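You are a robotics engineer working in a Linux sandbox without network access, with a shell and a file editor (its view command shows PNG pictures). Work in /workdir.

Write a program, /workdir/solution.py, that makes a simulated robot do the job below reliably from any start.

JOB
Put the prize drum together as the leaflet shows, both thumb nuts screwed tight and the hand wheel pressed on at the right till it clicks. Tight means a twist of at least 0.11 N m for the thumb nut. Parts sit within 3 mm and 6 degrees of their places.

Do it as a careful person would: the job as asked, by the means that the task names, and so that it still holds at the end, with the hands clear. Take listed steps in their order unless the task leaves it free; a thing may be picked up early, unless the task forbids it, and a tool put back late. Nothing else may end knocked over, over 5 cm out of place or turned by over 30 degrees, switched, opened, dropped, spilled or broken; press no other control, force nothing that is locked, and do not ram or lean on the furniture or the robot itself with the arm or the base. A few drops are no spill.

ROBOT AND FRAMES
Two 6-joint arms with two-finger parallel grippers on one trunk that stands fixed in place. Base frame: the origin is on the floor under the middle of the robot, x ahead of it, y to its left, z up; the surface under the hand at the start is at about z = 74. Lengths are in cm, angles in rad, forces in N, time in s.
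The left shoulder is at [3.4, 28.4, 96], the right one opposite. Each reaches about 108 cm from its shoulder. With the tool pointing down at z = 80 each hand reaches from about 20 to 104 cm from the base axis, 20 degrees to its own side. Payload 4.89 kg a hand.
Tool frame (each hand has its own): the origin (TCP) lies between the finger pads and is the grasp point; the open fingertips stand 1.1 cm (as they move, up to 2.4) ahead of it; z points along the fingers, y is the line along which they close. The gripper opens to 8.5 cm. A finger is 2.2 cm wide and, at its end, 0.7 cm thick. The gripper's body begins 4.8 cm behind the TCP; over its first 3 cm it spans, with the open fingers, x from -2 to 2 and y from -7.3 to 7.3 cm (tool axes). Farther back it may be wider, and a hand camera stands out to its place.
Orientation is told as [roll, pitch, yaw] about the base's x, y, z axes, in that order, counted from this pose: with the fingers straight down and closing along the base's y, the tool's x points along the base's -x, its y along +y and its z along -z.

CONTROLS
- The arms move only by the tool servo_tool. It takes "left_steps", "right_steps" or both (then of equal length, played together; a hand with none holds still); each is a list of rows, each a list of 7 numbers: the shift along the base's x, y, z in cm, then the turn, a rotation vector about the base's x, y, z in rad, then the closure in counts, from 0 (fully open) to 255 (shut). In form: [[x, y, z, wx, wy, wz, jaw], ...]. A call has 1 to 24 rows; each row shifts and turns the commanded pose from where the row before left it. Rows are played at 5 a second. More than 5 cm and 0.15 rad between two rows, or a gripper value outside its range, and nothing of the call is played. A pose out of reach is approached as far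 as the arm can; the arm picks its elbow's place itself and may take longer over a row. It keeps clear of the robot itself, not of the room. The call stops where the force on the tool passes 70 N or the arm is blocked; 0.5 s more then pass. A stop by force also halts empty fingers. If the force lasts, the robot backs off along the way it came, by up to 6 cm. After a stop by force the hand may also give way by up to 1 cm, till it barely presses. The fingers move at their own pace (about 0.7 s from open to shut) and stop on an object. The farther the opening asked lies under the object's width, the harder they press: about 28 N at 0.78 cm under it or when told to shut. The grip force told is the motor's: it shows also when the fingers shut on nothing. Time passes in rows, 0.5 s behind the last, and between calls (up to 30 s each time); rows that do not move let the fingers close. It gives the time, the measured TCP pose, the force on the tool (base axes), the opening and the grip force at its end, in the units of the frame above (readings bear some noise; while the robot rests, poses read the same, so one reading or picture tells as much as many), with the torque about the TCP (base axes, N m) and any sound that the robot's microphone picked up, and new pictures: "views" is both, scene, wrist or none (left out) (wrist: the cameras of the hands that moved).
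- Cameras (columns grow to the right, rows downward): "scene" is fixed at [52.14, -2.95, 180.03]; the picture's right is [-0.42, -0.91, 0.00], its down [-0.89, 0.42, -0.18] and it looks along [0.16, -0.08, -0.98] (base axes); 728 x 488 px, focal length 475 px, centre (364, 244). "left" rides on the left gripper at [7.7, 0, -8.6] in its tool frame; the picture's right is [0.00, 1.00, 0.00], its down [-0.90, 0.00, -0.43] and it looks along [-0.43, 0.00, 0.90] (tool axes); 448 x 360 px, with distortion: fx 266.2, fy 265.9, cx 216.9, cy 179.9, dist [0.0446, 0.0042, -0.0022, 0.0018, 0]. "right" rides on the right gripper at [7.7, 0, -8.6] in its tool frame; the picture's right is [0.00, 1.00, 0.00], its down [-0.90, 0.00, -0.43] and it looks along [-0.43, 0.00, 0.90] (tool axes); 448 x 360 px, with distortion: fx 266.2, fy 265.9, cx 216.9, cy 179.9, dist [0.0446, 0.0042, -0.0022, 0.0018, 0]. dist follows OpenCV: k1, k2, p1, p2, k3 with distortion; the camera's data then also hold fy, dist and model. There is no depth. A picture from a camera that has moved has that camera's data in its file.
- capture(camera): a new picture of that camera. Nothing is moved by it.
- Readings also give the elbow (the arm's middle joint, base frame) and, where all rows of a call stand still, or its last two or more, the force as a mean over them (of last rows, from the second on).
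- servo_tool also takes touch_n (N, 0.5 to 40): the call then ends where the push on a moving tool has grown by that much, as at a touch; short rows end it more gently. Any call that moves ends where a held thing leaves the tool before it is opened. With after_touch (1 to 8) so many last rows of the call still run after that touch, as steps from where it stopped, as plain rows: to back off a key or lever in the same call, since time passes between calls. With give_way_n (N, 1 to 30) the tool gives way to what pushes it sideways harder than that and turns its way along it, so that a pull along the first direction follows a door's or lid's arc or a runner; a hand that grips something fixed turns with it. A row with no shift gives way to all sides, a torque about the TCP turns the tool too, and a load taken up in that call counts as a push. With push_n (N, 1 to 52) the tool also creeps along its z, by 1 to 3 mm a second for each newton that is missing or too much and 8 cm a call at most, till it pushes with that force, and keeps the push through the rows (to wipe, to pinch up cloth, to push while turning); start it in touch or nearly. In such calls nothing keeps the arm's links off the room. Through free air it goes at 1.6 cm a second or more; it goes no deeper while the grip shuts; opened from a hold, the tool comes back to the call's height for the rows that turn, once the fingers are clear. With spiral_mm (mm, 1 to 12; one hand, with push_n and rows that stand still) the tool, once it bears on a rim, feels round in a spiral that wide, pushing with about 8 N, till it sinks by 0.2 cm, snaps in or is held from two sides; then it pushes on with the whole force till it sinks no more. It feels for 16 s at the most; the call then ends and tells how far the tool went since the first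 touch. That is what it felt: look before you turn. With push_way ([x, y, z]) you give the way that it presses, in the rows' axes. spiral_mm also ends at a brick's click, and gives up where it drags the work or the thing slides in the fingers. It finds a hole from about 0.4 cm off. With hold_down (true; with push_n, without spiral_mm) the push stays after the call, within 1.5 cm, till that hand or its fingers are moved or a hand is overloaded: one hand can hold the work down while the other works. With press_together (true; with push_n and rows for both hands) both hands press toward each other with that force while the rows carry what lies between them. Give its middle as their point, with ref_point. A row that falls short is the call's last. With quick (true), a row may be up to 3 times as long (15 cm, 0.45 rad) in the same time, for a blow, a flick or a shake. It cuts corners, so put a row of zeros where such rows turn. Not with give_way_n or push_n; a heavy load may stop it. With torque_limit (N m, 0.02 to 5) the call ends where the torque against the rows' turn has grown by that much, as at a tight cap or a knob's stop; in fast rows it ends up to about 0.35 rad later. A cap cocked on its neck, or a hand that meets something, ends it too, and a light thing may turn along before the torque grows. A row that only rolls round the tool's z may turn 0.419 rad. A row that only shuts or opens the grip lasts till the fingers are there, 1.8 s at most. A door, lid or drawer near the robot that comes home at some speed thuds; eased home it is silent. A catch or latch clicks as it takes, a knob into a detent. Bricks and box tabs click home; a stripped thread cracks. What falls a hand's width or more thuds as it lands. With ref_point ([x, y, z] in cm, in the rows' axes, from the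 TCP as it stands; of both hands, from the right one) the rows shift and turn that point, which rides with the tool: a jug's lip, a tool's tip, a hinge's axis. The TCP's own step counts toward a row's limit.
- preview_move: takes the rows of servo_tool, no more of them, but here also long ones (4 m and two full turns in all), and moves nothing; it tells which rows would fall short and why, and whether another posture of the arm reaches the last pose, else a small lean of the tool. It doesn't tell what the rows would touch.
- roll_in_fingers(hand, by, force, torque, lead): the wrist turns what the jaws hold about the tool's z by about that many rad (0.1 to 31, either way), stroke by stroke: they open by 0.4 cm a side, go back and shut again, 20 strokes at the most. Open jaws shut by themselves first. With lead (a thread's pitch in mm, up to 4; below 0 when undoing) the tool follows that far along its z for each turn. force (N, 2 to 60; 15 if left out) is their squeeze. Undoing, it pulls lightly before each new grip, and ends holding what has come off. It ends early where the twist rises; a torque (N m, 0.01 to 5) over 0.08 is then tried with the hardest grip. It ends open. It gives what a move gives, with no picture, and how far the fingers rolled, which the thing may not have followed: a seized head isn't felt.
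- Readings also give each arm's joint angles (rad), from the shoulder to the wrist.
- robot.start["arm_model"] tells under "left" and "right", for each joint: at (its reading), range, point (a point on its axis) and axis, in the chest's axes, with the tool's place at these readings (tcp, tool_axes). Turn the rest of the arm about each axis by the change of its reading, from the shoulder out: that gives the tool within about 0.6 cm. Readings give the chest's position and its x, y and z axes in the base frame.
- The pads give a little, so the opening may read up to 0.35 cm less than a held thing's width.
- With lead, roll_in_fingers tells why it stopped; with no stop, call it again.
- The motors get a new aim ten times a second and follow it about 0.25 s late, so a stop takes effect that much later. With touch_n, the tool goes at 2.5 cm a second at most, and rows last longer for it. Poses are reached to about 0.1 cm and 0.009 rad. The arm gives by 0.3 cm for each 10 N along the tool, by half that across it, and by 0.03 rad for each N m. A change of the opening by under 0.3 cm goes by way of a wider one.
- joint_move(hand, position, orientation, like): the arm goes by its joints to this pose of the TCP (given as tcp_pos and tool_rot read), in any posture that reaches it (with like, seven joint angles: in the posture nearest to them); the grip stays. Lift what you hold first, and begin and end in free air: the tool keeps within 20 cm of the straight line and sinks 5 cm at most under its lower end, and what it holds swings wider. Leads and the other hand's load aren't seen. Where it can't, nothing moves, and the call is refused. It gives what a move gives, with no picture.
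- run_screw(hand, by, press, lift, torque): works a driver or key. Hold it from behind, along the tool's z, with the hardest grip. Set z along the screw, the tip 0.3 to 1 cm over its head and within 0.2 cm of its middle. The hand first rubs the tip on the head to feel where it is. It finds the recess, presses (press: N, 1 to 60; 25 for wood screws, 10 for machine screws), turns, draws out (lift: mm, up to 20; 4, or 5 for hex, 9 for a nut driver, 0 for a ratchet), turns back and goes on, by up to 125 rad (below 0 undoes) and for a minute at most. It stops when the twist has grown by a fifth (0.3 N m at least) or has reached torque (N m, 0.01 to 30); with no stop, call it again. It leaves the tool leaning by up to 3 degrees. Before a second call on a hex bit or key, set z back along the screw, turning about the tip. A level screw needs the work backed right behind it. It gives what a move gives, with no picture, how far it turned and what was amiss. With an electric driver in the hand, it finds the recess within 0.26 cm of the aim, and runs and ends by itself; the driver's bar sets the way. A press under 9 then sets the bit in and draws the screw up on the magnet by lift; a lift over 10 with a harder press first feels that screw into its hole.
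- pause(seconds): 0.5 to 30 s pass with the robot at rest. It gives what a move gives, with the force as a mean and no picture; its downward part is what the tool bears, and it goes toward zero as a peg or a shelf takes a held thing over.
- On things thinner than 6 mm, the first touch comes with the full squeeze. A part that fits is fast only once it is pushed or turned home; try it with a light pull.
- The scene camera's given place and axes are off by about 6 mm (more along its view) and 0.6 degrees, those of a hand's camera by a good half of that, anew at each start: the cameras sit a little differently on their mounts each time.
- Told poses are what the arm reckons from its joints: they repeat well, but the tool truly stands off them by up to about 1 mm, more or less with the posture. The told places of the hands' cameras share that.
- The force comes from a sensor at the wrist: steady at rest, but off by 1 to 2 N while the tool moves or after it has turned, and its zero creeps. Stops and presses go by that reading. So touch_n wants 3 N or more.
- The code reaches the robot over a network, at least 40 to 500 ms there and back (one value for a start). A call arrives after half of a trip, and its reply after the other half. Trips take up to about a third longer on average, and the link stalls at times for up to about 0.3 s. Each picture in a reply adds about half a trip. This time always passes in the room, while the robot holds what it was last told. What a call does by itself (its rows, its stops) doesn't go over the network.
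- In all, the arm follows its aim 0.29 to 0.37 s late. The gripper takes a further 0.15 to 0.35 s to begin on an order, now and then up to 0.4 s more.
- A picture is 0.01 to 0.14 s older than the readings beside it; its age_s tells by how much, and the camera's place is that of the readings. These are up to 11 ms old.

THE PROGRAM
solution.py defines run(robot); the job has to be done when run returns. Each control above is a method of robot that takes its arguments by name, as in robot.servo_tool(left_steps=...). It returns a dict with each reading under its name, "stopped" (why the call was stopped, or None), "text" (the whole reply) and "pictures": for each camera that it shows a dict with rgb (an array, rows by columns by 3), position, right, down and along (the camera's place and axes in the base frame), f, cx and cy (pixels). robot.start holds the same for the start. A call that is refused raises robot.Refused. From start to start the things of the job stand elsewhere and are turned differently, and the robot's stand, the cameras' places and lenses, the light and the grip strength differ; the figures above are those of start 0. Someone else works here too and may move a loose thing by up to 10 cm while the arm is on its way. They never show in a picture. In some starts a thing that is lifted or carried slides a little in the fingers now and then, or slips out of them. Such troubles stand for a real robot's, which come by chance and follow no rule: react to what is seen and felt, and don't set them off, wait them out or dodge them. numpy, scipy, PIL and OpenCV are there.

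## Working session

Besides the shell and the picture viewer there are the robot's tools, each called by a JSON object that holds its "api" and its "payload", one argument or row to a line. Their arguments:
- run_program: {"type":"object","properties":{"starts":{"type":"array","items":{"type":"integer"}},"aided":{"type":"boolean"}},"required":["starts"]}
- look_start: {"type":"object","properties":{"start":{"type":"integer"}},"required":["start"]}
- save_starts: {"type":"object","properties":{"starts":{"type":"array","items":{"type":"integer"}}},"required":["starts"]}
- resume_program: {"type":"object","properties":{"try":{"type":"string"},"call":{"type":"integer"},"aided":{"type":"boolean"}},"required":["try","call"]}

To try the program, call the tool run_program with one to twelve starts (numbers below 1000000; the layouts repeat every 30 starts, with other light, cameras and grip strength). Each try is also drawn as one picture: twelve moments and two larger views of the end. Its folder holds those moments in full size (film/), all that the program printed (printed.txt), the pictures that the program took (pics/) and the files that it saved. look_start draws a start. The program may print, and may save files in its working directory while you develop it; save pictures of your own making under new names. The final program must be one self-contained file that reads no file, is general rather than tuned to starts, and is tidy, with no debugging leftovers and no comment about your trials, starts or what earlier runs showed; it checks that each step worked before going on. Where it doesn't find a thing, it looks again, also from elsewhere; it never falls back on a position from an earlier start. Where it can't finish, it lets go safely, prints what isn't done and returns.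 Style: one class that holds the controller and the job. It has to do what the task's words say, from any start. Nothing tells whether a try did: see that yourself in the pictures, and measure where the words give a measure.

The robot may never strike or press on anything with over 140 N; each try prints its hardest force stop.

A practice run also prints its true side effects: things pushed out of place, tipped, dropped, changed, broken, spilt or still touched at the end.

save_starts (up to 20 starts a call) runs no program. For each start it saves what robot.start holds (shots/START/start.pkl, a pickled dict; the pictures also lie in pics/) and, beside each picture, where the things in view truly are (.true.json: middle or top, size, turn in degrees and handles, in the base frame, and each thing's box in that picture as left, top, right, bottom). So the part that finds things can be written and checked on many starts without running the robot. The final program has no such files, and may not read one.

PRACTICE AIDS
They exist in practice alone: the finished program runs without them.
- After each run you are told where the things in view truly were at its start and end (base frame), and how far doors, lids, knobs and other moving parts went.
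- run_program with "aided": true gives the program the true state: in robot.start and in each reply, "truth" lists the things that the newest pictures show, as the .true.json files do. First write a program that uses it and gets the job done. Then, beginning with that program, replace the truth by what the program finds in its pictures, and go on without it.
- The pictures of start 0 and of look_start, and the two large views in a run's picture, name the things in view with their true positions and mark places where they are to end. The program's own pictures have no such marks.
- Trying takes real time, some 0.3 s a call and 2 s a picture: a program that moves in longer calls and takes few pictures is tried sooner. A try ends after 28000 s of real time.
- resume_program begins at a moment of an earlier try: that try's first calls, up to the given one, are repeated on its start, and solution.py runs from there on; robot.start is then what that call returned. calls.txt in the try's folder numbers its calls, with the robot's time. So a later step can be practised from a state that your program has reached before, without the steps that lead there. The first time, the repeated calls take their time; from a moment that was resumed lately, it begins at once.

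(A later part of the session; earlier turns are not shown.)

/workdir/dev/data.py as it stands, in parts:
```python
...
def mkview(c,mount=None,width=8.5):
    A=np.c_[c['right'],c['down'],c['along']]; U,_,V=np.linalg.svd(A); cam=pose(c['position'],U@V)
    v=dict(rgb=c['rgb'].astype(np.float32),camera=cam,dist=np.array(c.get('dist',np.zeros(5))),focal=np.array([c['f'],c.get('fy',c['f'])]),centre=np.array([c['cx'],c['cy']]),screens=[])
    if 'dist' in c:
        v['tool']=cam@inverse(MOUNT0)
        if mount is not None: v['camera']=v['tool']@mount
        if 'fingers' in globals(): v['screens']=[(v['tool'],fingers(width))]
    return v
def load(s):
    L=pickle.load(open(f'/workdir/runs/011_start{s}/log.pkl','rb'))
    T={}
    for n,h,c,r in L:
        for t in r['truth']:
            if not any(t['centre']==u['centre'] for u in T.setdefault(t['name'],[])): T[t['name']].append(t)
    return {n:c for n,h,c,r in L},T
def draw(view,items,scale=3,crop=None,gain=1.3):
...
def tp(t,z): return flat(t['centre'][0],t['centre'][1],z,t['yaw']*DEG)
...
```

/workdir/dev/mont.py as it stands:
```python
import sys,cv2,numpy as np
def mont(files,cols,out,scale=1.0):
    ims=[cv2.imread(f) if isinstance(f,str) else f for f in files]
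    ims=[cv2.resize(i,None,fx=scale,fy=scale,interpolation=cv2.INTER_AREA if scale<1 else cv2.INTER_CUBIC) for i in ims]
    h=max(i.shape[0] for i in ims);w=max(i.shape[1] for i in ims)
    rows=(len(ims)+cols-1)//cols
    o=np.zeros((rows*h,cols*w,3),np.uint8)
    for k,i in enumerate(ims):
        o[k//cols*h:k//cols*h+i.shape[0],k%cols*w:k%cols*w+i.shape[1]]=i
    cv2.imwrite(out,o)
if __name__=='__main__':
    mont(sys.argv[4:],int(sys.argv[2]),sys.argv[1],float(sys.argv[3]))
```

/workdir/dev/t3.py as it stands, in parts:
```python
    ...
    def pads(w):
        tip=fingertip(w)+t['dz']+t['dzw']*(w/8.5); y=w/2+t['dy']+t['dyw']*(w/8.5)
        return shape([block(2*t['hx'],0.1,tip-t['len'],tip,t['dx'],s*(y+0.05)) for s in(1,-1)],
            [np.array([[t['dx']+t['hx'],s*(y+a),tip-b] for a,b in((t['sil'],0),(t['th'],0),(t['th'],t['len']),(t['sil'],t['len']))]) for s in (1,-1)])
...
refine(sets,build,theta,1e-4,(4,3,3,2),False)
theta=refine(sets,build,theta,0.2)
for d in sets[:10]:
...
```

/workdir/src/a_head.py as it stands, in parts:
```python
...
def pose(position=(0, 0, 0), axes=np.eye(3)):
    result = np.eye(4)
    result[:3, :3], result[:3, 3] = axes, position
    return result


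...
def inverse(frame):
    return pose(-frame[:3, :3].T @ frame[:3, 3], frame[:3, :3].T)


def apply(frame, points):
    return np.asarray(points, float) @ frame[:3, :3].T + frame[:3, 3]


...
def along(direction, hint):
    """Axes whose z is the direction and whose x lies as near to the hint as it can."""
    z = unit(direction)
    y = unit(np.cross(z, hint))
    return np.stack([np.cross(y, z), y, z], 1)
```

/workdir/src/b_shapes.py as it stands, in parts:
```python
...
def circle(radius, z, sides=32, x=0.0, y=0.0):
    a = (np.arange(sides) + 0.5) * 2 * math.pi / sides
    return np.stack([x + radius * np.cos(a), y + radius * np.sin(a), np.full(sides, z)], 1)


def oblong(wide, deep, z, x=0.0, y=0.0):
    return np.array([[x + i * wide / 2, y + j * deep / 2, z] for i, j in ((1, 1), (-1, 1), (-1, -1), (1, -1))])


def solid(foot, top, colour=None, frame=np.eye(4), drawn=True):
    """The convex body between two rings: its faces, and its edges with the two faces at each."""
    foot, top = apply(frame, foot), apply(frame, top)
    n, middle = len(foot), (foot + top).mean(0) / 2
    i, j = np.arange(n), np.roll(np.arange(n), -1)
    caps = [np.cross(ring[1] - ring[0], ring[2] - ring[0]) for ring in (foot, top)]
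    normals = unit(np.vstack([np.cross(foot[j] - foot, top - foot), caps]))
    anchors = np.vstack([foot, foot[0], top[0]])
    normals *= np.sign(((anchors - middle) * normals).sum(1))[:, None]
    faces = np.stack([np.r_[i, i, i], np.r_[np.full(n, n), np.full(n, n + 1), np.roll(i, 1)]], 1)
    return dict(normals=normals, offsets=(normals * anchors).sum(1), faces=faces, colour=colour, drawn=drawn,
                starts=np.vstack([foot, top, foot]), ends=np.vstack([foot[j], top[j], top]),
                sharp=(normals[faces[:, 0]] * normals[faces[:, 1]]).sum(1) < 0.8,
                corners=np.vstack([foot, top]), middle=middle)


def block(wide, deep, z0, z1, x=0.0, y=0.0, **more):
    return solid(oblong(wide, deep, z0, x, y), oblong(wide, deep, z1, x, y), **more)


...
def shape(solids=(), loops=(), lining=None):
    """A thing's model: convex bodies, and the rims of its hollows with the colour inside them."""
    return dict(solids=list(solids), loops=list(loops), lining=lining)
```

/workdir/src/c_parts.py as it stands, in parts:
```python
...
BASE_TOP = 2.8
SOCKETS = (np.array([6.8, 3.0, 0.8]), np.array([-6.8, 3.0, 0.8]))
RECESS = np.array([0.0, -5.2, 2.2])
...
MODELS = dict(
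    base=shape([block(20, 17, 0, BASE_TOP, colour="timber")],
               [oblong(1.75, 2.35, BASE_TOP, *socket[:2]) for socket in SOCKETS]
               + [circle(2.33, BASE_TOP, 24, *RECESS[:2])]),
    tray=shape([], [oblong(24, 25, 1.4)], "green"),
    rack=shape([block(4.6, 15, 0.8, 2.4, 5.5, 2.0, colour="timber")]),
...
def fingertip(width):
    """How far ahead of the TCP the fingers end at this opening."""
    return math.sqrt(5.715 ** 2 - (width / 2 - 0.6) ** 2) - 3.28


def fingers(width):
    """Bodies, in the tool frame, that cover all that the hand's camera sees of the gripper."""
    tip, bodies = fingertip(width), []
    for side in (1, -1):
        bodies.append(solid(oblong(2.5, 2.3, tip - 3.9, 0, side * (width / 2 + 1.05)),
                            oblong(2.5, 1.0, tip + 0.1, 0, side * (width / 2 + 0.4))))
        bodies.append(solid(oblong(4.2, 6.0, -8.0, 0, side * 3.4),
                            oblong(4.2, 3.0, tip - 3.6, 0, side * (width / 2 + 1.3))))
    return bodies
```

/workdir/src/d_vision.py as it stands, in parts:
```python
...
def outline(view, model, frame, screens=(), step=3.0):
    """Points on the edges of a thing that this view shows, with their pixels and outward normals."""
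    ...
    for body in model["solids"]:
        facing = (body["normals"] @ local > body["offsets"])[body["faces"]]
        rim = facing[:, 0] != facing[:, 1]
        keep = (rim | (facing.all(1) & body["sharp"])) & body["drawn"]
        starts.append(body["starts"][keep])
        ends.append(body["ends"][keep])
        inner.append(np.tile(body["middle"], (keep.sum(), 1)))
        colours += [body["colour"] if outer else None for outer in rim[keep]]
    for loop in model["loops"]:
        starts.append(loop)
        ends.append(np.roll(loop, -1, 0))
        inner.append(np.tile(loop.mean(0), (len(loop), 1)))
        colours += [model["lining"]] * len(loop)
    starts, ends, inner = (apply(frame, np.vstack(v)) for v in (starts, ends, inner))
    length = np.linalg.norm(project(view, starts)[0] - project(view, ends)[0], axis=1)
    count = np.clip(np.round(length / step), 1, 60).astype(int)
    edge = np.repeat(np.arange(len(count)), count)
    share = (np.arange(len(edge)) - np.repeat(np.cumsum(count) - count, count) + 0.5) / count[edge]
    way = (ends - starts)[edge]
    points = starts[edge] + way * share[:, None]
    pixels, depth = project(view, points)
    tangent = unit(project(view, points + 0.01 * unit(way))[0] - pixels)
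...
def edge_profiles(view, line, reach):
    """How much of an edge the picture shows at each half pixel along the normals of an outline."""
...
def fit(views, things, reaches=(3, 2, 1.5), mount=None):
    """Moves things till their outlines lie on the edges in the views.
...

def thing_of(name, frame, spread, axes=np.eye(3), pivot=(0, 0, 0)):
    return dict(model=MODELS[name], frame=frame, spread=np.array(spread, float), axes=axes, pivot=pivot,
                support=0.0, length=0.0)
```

```bash
cd /workdir; grep -h TRUTH runs/004_start1/printed.txt | tail -1 | cut -c1-600; grep -h TRUTH runs/005_start7/printed.txt | tail -1 | cut -c1-600; cd dev; sed -i 's/^theta=refine(sets,build,theta,0.2)/theta=refine(sets,build,theta,dict(sp=1e-4,sq=1e-4,ry=1e-4,tz=1e-4))/' t3.py; python t3.py | cut -c1-700 | head -12
```

```text
  TRUTH [('drum base', [73.4, -10.3, 75.4], -87.0, 0), ('drum post', [76.2, -15.5, 83.0], -76.0, 0), ('drum post', [76.1, -3.3, 80.9], -87.0, 0), ('prize drum', [68.1, -37.2, 79.6], 152.0, 90), ('catch dish', [68.3, -10.6, 77.3], 17.0, 0), ('thumb nut', [63.3, 31.3, 75.7], -136.0, 0), ('thumb nut', [60.5, 25.5, 75.7], 119.0, 0), ('hand wheel', [59.7, -30.7, 76.2], -141.0, 0)]
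  TRUTH [('drum base', [61.7, -2.6, 75.4], -88.0, 0), ('drum post', [64.9, -9.3, 80.9], -88.0, 0), ('drum post', [64.5, 4.3, 80.9], -88.0, 0), ('prize drum', [64.7, -3.6, 85.3], 2.0, 90), ('catch dish', [56.5, -2.8, 77.3], -51.0, 0), ('thumb nut', [64.9, -9.3, 87.0], 72.0, 0), ('thumb nut', [64.5, 4.2, 87.0], 141.0, 0), ('hand wheel', [50.4, -20.4, 75.4], -9.0, 0)]
{'dz': (-0.123, 0.012), 'dzw': (0.012, 0.005), 'dy': (0.015, 0.001), 'dyw': (-0.043, 0.004), 'hx': (1.098, 0.001), 'len': (3.726, 0.004), 'dx': (0.045, 0.007), 'sil': (0.128, 0.001), 'th': (0.632, 0.001), 'bw': (19.921, 0.009), 'bd': (16.889, 0.008), 'sx': (1.656, 0.008), 'sy': (2.262, 0.009), 'sp': (6.8, 0.0), 'sq': (3.0, 0.0), 'rr': (2.347, 0.003), 'ry': (-5.2, 0.0), 'tw': (24.002, 0.01), 'td': (24.993, 0.01), 'tz': (1.4, 0.0)} rms 0.313
(0, 'left') 0.27 [ 0.178 -0.205 -0.189] [-0.304  0.127 -0.158] | [ 0.182 -0.178 -0.197] [-0.166  0.09  -0.182] [array([ 0.02 , -0.016,  0.032]), array([ 0.043, -0.053, -0.078])]
(0, 'right') 0.28 [ 0.35  -0.383 -0.511] [-0.057  0.187  0.113] | [ 0.367 -0.37  -0.504] [0.031 0.133 0.165] [array([-0.03 , -0.121, -0.05 ]), array([ 0.013, -0.154, -0.05 ])]
(4, 'left') 0.27 [-0.316  0.083 -0.14 ] [-0.275  0.021 -0.15 ] | [-0.29   0.111 -0.12 ] [-0.045 -0.052 -0.057] [array([-0.012, -0.063, -0.038]), array([-0.029, -0.007, -0.086])]
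(4, 'right') 0.28 [ 0.039  0.072 -0.201] [ 0.028 -0.383 -0.197] | [ 0.017  0.046 -0.198] [-0.145 -0.278 -0.204] [array([0.107, 0.131, 0.024]), array([0.13 , 0.122, 0.   ])]
(5, 'left') 0.28 [-0.108  0.095  0.049] [-0.013  0.013 -0.244] | [-0.056  0.072  0.058] [-0.094 -0.113 -0.003] [array([-0.084,  0.027, -0.031]), array([-0.057,  0.002, -0.029])]
(5, 'right') 0.28 [ 0.138 -0.019  0.056] [-0.049 -0.154  0.403] | [ 0.068 -0.032  0.048] [-0.122  0.098  0.204] [array([-0.065, -0.269,  0.012]), array([-0.02 , -0.252, -0.023])]
(11, 'left') 0.29 [-0.291  0.153 -0.436] [ 0.078  0.221 -0.241] | [-0.244  0.145 -0.432] [ 0.074  0.07  -0.078] [array([ 0.089, -0.029,  0.01 ]), array([ 0.101, -0.033, -0.04 ])]
(11, 'right') 0.29 [-0.182  0.131 -0.116] [-0.342  0.012 -0.071] | [-0.189  0.178 -0.109] [-0.007  0.05  -0.077] [array([ 0.095, -0.193,  0.014]), array([ 0.116, -0.134, -0.062])]
(22, 'left') 0.28 [0.084 0.001 0.044] [-0.154  0.151  0.094] | [0.101 0.01  0.043] [-0.066  0.066  0.084] [array([ 0.039, -0.111, -0.061]), array([ 0.039, -0.076, -0.071])]
(22, 'right') 0.3 [ 0.096  0.248 -0.269] [0.041 0.003 0.252] | [ 0.094  0.219 -0.266] [-0.147 -0.003  0.246] [array([-0.017,  0.014, -0.087]), array([ 0.028,  0.025, -0.087])]
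[ 0.047  0.022 -0.013 -0.001  0.001  0.001] [0.187 0.216 0.374 0.002 0.003 0.003] [0.3  0.3  0.29 0.31 0.31 0.31 0.34 0.31 0.32 0.3  0.31 0.32 0.31 0.32 0.33 0.33 0.31 0.32 0.31 0.3  0.34 0.33 0.32 0.31 0.31 0.27 0.32 0.31 0.35 0.32 0.33 0.29 0.37 0.3  0.34 0.31 0.32 0.31 0.33
```

```bash
cd /workdir; python - <<'E'
p='/workdir/src/c_parts.py'; s=open(p).read()
s=s.replace('block(20, 17, 0, BASE_TOP, colour="timber")','block(19.9, 16.9, 0, BASE_TOP, colour="timber")').replace('oblong(1.75, 2.35,','oblong(1.66, 2.26,').replace('circle(2.33,','circle(2.35,')
s=s.replace('''def fingers(width):''','''def pads(width):
    """The finger pads in the tool frame, and the bright side of their backing."""
    tip, inner = fingertip(width) - 0.12, 0.495 * width + 0.015
    return shape([block(2.2, 0.1, tip - 3.73, tip, 0.02, side * (inner + 0.05)) for side in (1, -1)],
                 [np.array([[1.12, side * (inner + out), tip - back]
                            for out, back in ((0.13, 0), (0.63, 0), (0.63, 3.73), (0.13, 3.73))])
                  for side in (1, -1)])


def fingers(width):''')
open(p,'w').write(s)
p='/workdir/src/d_vision.py'; s=open(p).read()
s=s.replace('''def thing_of(name, frame, spread, axes=np.eye(3), pivot=(0, 0, 0)):
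    return dict(model=MODELS[name], frame''','''def calibrate(view, width):
    """A hand camera's true place on its tool, from where it shows the finger pads, and how well they fit."""
    view = dict(view, screens=[])
    target = thing_of(pads(width), view["tool"], np.zeros(6))
    line = outline(view, target["model"], target["frame"])
    contrast = edge_profiles(view, line, 30)[1]
    contrast = cv2.blur(contrast / (contrast + 0.15), (5, 1))
    shifts = np.array(list(itertools.product(*[np.arange(-0.9, 0.91, 0.06)] * 2, np.arange(-1.35, 1.36, 0.15))))
    places = np.clip(np.round(60 - 2 * shifts @ (line["pull"] @ view["camera"][:3, :3]).T).astype(int), 0, 120)
    scores = contrast[np.arange(len(contrast)), places].mean(1) - 0.02 * (shifts ** 2).sum(1)
    view["camera"] = view["camera"] @ pose(shifts[scores.argmax()])
    fit([view], [target], (3, 2, 1.5, 1.5), np.array([1, 1, 1, 0.005, 0.005, 0.005]))
    return inverse(view["tool"]) @ view["camera"], target["support"]


def thing_of(model, frame, spread, axes=np.eye(3), pivot=(0, 0, 0)):
    return dict(model=model, frame''')
open(p,'w').write(s)
E
cat >> dev/data.py <<'E'
_M={}
def mount(s,h):
    if (s,h) not in _M:
        r=pickle.load(open(f'/workdir/shots/{s}/start.pkl','rb')); _M[s,h]=calibrate(mkview(r['pictures'][h]),8.52)
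    return _M[s,h][0]
def logpics(run):
    return {n:(h,c,r) for n,h,c,r in pickle.load(open(f'/workdir/runs/{run}/log.pkl','rb'))}
E
cat > dev/t2.py <<'E'
from data import *
import time
t0=time.time()
O=pickle.load(open('mounts.pkl','rb'))
E=[]
for s in range(30):
    for h in HANDS:
        M=mount(s,h); E.append([*(apply(O[s,h]@inverse(M),[0,0,0])),*(apply(O[s,h]@inverse(M),[0,0,10])-[0,0,10]),_M[s,h][1]])
print(time.time()-t0,np.percentile(E,[0,10,50,90,100],axis=0))
ims=[]
for s in (4,11):
    P,T=load(s); M=mount(s,'left')
    V=[mkview(c,M) for n,c in P.items() if n.startswith('left_post')]
    th=[thing_of(MODELS['post'],tp(t,74.8),[1,1,0.1,0.03,0.03,0.05]) for t in T['drum post']]
    fit(V,th,(3,2,1.5)); print([(t['support'],t['frame'][:3,3]-tp(u,74.8)[:3,3]) for t,u in zip(th,T['drum post'])])
    for v in V: ims.append(draw(v,[(t['model'],t['frame']) for t in th],4,12,1.8)[:800,:600])
mont(ims,3,'/workdir/v/m.png')
E
cd dev; python t2.py
```

```text
Traceback (most recent call last):
  File "/workdir/dev/t2.py", line 8, in <module>
    M=mount(s,h); E.append([*(apply(O[s,h]@inverse(M),[0,0,0])),*(apply(O[s,h]@inverse(M),[0,0,10])-[0,0,10]),_M[s,h][1]])
                                                                                                              ^^
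NameError: name '_M' is not defined. Did you mean: 'M'?
```

View /workdir/v/m.png

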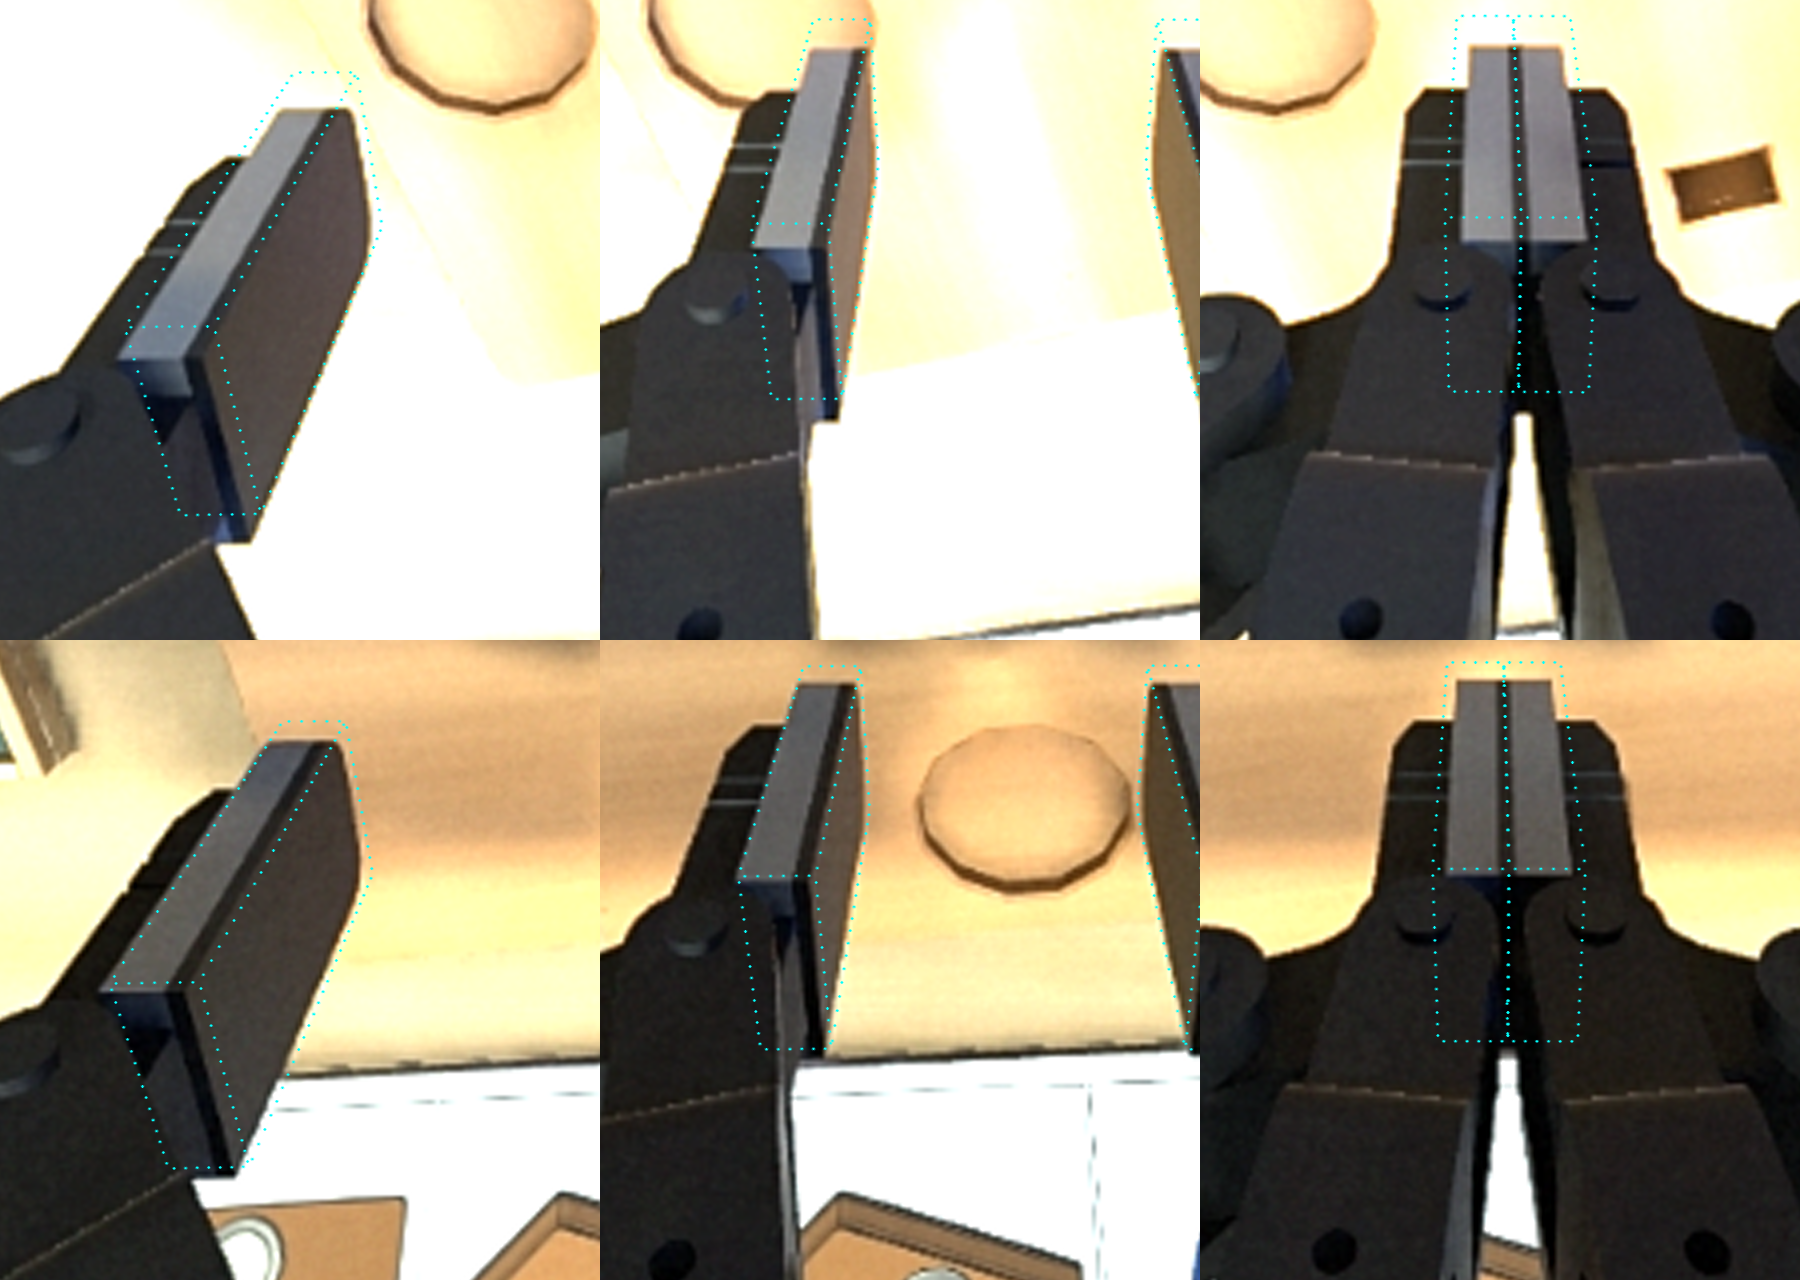

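```bash
cd /workdir/dev; sed -i 's/_M\[/MM[/g; s/^_M=/MM=/; s/not in _M/not in MM/' data.py t2.py; python t2.py
```

```text
5.3273701667785645 [[ 0.013 -0.024 -0.321 -0.04  -0.079 -0.321  0.694]
 [ 0.018 -0.006 -0.055 -0.013 -0.008 -0.055  0.739]
 [ 0.021 -0.001  0.01   0.016 -0.     0.01   0.788]
 [ 0.023  0.008  0.032  0.043  0.022  0.033  0.817]
 [ 0.025  0.036  0.133  0.078  0.093  0.133  0.861]]
[(np.float64(0.7209563696368889), array([-0.001,  0.008, -0.079])), (np.float64(0.7710932042011361), array([ 0.099, -0.078, -0.128]))]
[(np.float64(0.7204378714706611), array([ 0.105, -0.064, -0.14 ])), (np.float64(0.7588196228157104), array([ 0.09 , -0.138, -0.179])), (np.float64(0.4326887948103923), array([-0.169,  0.207, -0.102]))]
```

View /workdir/v/m.png

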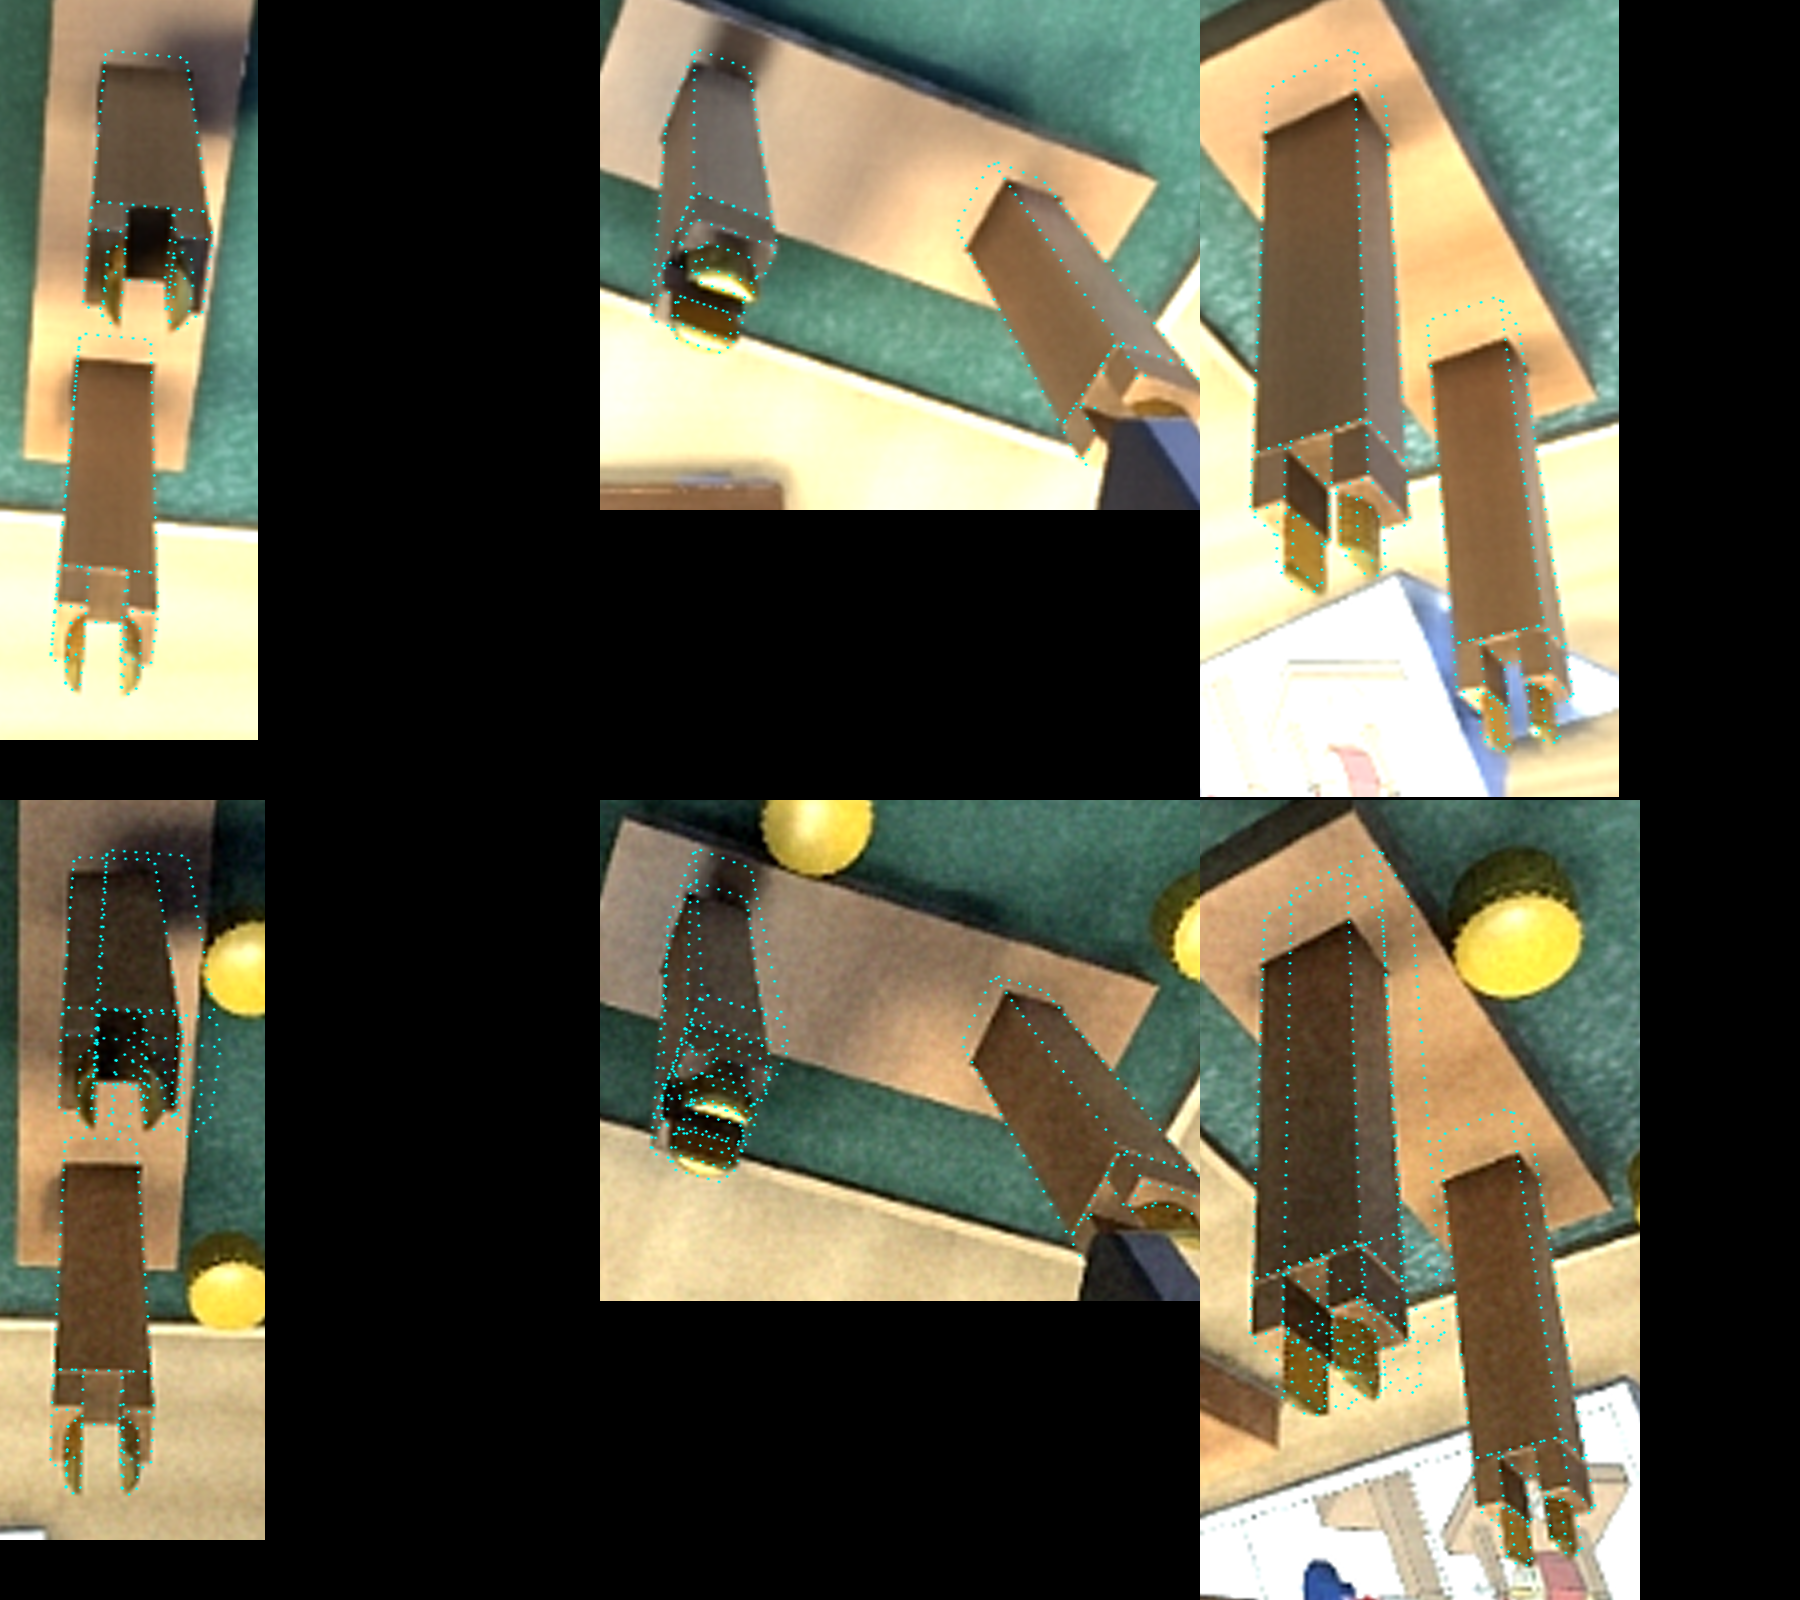

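```bash
cd /workdir; cat > dev/t2.py <<'E'
from data import *
O=pickle.load(open('mounts.pkl','rb'))
ims=[]
for s in range(30):
    for h in HANDS:
        M=mount(s,h); e=apply(O[s,h]@inverse(M),[0,0,0])
        if abs(e[2])>0.08:
            print(s,h,e,MM[s,h][1])
            r=pickle.load(open(f'/workdir/shots/{s}/start.pkl','rb')); v=mkview(r['pictures'][h],M); v['screens']=[]
            ims.append(draw(v,[(pads(8.52),v['tool'])],2,None,2)[400:,:])
mont(ims[:6],2,'/workdir/v/m.png')
E
cd dev; python t2.py
```

```text
6 right [0.025 0.029 0.119] 0.7831807087146075
10 right [ 0.023 -0.011 -0.114] 0.7457365411588093
11 left [ 0.016 -0.011 -0.321] 0.7774144514560046
14 left [ 0.022 -0.024  0.133] 0.715520760449325
16 left [ 0.018  0.009 -0.154] 0.6938913916806497
```

View /workdir/v/m.png

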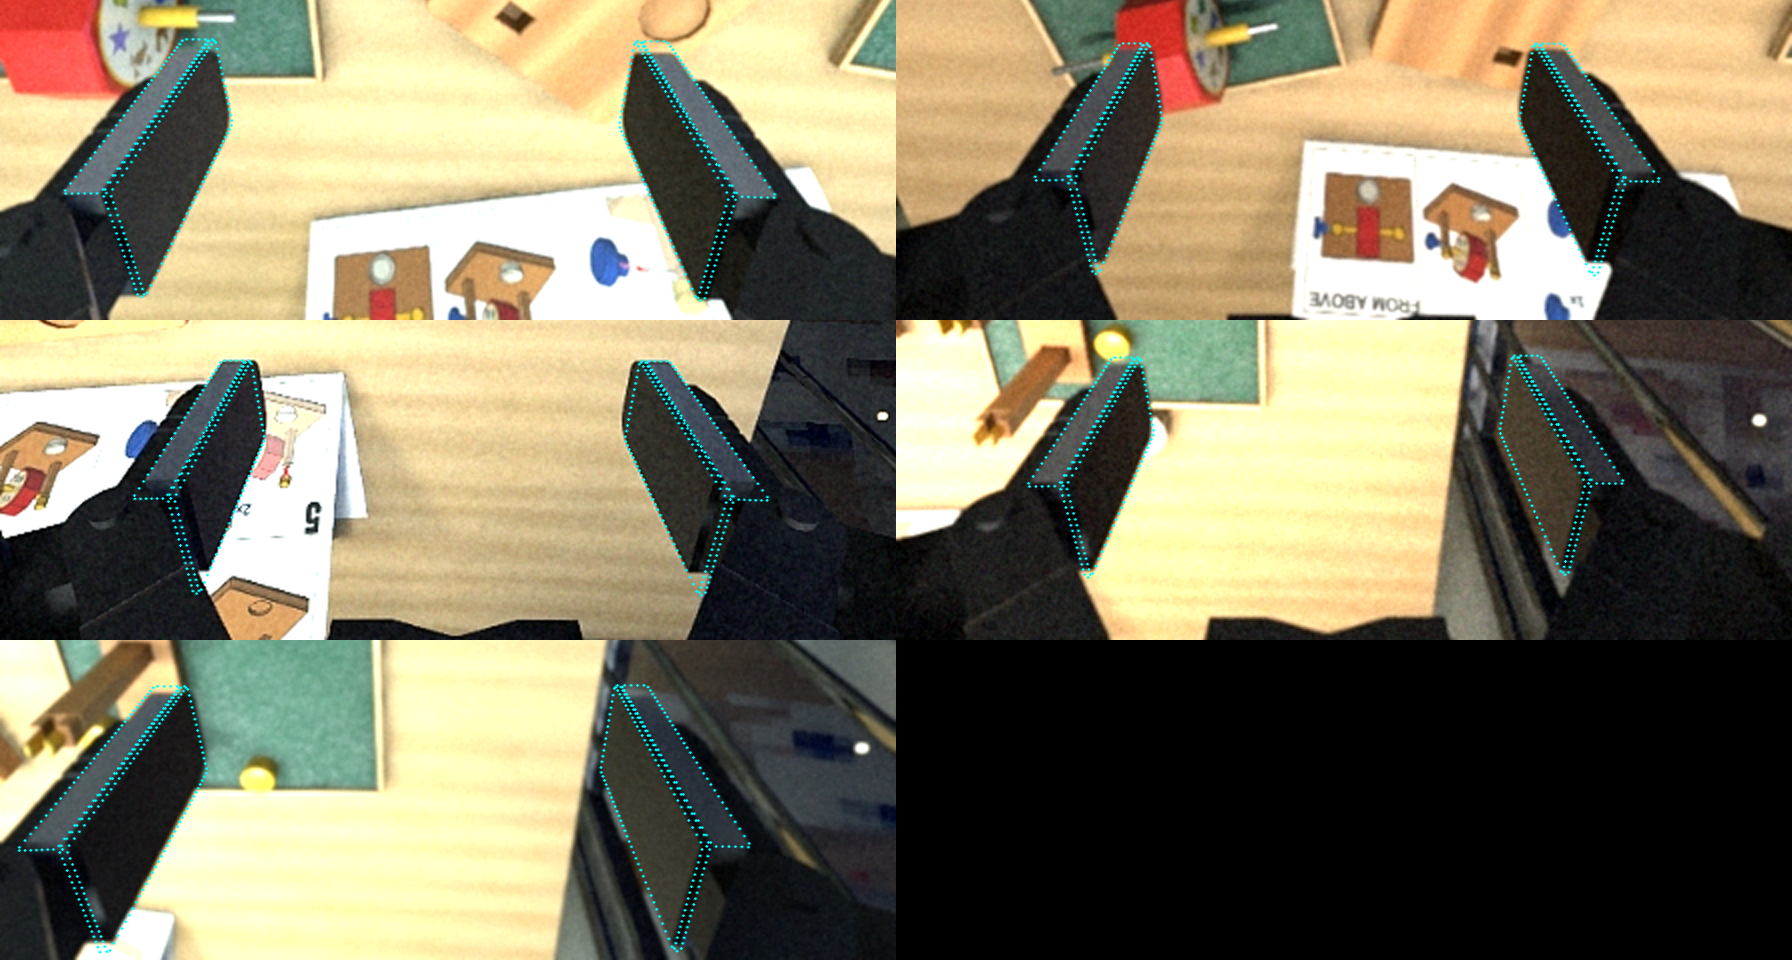

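```bash
cd /workdir; python - <<'E'
import re
p='/workdir/src/c_parts.py'; s=open(p).read()
a=s.index('def pads(width):'); b=s.index('def fingers(width):')
s=s[:a]+'''def pads(width):
    """The outline, in the tool frame, that the finger pads show against what lies beyond them."""
    tip, inner = fingertip(width) - 0.12, 0.495 * width + 0.015
    path = np.array([[1.1, 0.6, 0], [1.1, 0, 0], [-1.1, 0, 0], [-1.1, 0, -3.73], [-1.1, 0.4, -3.73]]) + [0, inner, tip]
    return shape([], [path, path * [1, -1, 1]])


'''+s[b:]
s=s.replace('''[oblong(1.66, 2.26, BASE_TOP, *socket[:2]) for socket in SOCKETS]
               + [circle(2.35, BASE_TOP, 24, *RECESS[:2])]),''','''[closed(oblong(1.66, 2.26, BASE_TOP, *socket[:2])) for socket in SOCKETS]
               + [closed(circle(2.35, BASE_TOP, 24, *RECESS[:2]))]),''').replace('[oblong(24, 25, 1.4)]','[closed(oblong(24, 25, 1.4))]')
open(p,'w').write(s)
p='/workdir/src/b_shapes.py'; s=open(p).read()
s=s.replace('''def solid(foot''','''def closed(ring):
    return np.vstack([ring, ring[:1]])


def solid(foot''').replace('loops','rims')
open(p,'w').write(s)
p='/workdir/src/d_vision.py'; s=open(p).read()
a=s.index('    for loop in model["loops"]'); b=s.index('    starts, ends, inner = (apply')
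s=s[:a]+'''    for path in model["rims"]:
        starts.append(path[:-1])
        ends.append(path[1:])
        inner.append(np.tile(path.mean(0), (len(path) - 1, 1)))
        colours += [model["lining"]] * (len(path) - 1)
'''+s[b:]
s=s.replace('np.array([1, 1, 1, 0.005, 0.005, 0.005])','np.array([1, 1, 1, 0.002, 0.002, 0.004])')
open(p,'w').write(s)
E
sed -i "s/'loops'/'rims'/g" dev/dims.py
cat > dev/t2.py <<'E'
from data import *
O=pickle.load(open('mounts.pkl','rb'))
E=[]
for s in range(30):
    for h in HANDS:
        M=mount(s,h); E.append([*(apply(O[s,h]@inverse(M),[0,0,0])),*(apply(O[s,h]@inverse(M),[0,0,10])-[0,0,10]),MM[s,h][1]])
        if abs(E[-1][2])>0.08 or s in(0,4,5,11,22): print(s,h,np.array(E[-1]))
print(np.percentile(E,[0,10,50,90,100],axis=0))
E
cd dev; python t2.py
```

```text
0 left [ 0.041 -0.003  0.016 -0.011  0.019  0.016  0.817]
0 right [ 0.052 -0.004  0.023  0.043  0.019  0.023  0.846]
4 left [-0.122 -0.076 -0.127 -0.169 -0.078 -0.127  0.771]
4 right [ 0.049  0.007  0.021  0.055 -0.043  0.021  0.815]
5 left [ 0.031 -0.008  0.046  0.029 -0.009  0.046  0.912]
5 right [ 0.041  0.011  0.037  0.034 -0.002  0.037  0.844]
6 right [0.05  0.034 0.121 0.107 0.046 0.121 0.861]
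9 left [-0.192 -0.117  0.282 -0.206 -0.137  0.282  0.792]
10 left [-0.959 -0.501  1.131 -0.969 -0.493  1.131  0.836]
10 right [ 0.058 -0.018  0.085  0.094 -0.012  0.085  0.82 ]
11 left [ 0.035 -0.013  0.078  0.049  0.002  0.078  0.809]
11 right [ 0.031 -0.006  0.04  -0.027 -0.012  0.04   0.835]
12 right [ 0.047  0.002  0.229  0.03  -0.007  0.229  0.819]
14 left [-0.154 -0.114  0.231 -0.152 -0.113  0.231  0.777]
15 left [-0.161 -0.114  0.322 -0.167 -0.124  0.323  0.875]
17 left [-0.317 -0.178  0.313 -0.343 -0.184  0.313  0.629]
22 left [0.033 0.001 0.042 0.007 0.029 0.042 0.837]
22 right [0.064 0.012 0.022 0.072 0.025 0.022 0.762]
23 left [ 0.054  0.006 -0.281  0.015  0.031 -0.281  0.674]
27 left [-0.313 -0.2   -0.24  -0.314 -0.182 -0.239  0.66 ]
28 left [-0.726 -0.367  0.778 -0.763 -0.339  0.778  0.845]
29 left [-0.153 -0.102  0.251 -0.182 -0.102  0.251  0.844]
[[-0.959 -0.501 -0.281 -0.969 -0.493 -0.281  0.629]
 [-0.154 -0.114  0.006 -0.17  -0.114  0.007  0.776]
 [ 0.043 -0.003  0.025  0.029 -0.001  0.026  0.824]
 [ 0.054  0.009  0.233  0.07   0.031  0.233  0.858]
 [ 0.064  0.039  1.131  0.107  0.076  1.131  0.912]]
```

```bash
cd /workdir; cat > dev/t2.py <<'E'
from data import *
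O=pickle.load(open('mounts.pkl','rb'))
for s in (0,4,5,11,22):
    P,T=load(s)
    for h in HANDS:
        E=[]
        for n,c in P.items():
            if n.startswith(h) and 'half' not in n and 'shut' not in n:
                M,sup=calibrate(mkview(c),8.52); E.append([*apply(O[s,h]@inverse(M),[0,0,0]),sup])
                if np.abs(np.array(E[-1][:3])-[0.04,0,0.03]).max()>0.06: print('   ',n,np.array(E[-1]))
        print(s,h,len(E),np.median(E,0),np.std(E,0))
E
cd dev; python t2.py
```

```text
0 left 10 [ 0.039 -0.003  0.019  0.842] [0.004 0.004 0.011 0.028]
0 right 13 [ 0.051 -0.003  0.024  0.837] [0.003 0.002 0.006 0.019]
4 left 12 [ 0.041 -0.004  0.022  0.824] [0.002 0.001 0.003 0.014]
    right_wheel2 [ 0.022 -0.021 -0.121  0.658]
4 right 13 [0.048 0.007 0.022 0.836] [0.007 0.008 0.039 0.054]
5 left 12 [ 0.038 -0.002  0.037  0.843] [0.002 0.001 0.006 0.031]
5 right 13 [0.04  0.013 0.036 0.848] [0.002 0.001 0.002 0.023]
    left_nut0 [ 0.75  -0.498 -0.703  0.72 ]
11 left 12 [ 0.032 -0.012  0.076  0.832] [0.199 0.134 0.215 0.036]
11 right 13 [ 0.03  -0.006  0.04   0.824] [0.004 0.002 0.002 0.01 ]
22 left 12 [0.035 0.001 0.042 0.829] [0.003 0.002 0.003 0.008]
    right_cal1 [ 0.061  0.018 -0.323  0.668]
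    right_drum0 [ 0.059  0.018 -0.092  0.713]
    right_wheel1 [ 0.049  0.023 -0.087  0.735]
22 right 13 [ 0.06   0.009 -0.     0.801] [0.004 0.006 0.094 0.05 ]
```

```bash
cd /workdir; python - <<'E'
p='/workdir/src/c_parts.py'; s=open(p).read()
s=s.replace('fingertip(width) - 0.12, 0.495','fingertip(width) - 0.085, 0.495').replace('''    path = np.array([[1.1, 0.6, 0], [1.1, 0, 0], [-1.1, 0, 0], [-1.1, 0, -3.73], [-1.1, 0.4, -3.73]]) + [0, inner, tip]
''','''    path = np.array([[1.1, 0.6, 0], [1.1, 0, 0], [-1.1, 0, 0], [-1.1, 0, -3.73], [-1.1, 0.4, -3.73]])
    path += [0.03, inner, tip]
''')
open(p,'w').write(s)
E
cat >> dev/data.py <<'E'
def mount(s,h):
    if (s,h) not in MM:
        try:
            P,T=load(s); C=[c for n,c in P.items() if n.startswith(h+'_base') or n.startswith(h+'_cal')][:5]
        except FileNotFoundError:
            C=[pickle.load(open(f'/workdir/shots/{s}/start.pkl','rb'))['pictures'][h]]
        E=[calibrate(mkview(c),8.52) for c in C]; p=np.array([e[0][:3,3] for e in E])
        MM[s,h]=E[np.abs(p-np.median(p,0)).sum(1).argmin()]
    return MM[s,h][0]
def drumframe(t):
    a=(t['yaw']-244)*DEG; d=np.array([np.cos(a),np.sin(a),0]); return pose(np.array(t['centre'])-1.15*d,along(d,Z))
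E
cat > dev/t2.py <<'E'
from data import *
ims=[]
for s in (4,5):
    P,T=load(s); M=mount(s,'right')
    V=[mkview(c,M) for n,c in P.items() if n.startswith('right_drum')]
    th=thing_of(MODELS['drum'],drumframe(T['prize drum'][0]),[1,1,0.1,0.03,0.03,0.1]); fit(V,[th],(8,5,3,2,1.5)); print(th['support'],th['frame'][:3,3]-drumframe(T['prize drum'][0])[:3,3])
    if s==4: ims+=[draw(v,[(th['model'],th['frame'])],3,8,1.8)[:600,:800] for v in V[:2]]
mont(ims,2,'/workdir/v/a.png'); ims=[]
for s in (4,11):
    P,T=load(s)
    for h,nm,tn,k,H in (('left','nut','thumb nut',1,1.9),('left','dish','catch dish',0,2.3),('right','wheel','hand wheel',0,2.9)):
        M=mount(s,h); V=[mkview(c,M) for n,c in P.items() if n.startswith(h+'_'+nm) or (nm!='wheel' and n=='left_post2' and s==4)]
        t=T[tn][k]; th=thing_of(MODELS[nm],tp(t,t['foot_top_z'][0]),[1,1,0.05,0,0,0]); fit(V,[th],(4,3,2,1.5)); print(nm,th['support'],th['frame'][:3,3]-tp(t,t['foot_top_z'][0])[:3,3])
        ims+=[draw(v,[(th['model'],th['frame'])],5,6,1.3)[:400,:400] for v in V[:2]]
mont(ims,4,'/workdir/v/b.png'); mont(['/workdir/v/a.png'],1,'/workdir/v/a.png')
a,b=cv2.imread('/workdir/v/a.png'),cv2.imread('/workdir/v/b.png'); w=max(a.shape[1],b.shape[1])
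cv2.imwrite('/workdir/v/m.png',np.vstack([np.pad(x,((0,0),(0,w-x.shape[1]),(0,0))) for x in (a,b)]))
E
cd dev; python t2.py
```

```text
0.6169994413425383 [ 0.217  0.108 -0.052]
0.475807992248801 [ 0.105 -0.272 -0.037]
nut 0.9622129008038677 [-0.042 -0.021  0.002]
dish 0.8511248307806718 [-0.058 -0.03  -0.024]
wheel 0.6039156506387527 [ 0.16   0.154 -0.143]
nut 0.8838578674000642 [0.002 0.035 0.002]
dish 0.8480014764220396 [ 0.086 -0.037  0.011]
wheel 0.7249061744921115 [ 0.038 -0.159 -0.24 ]
```

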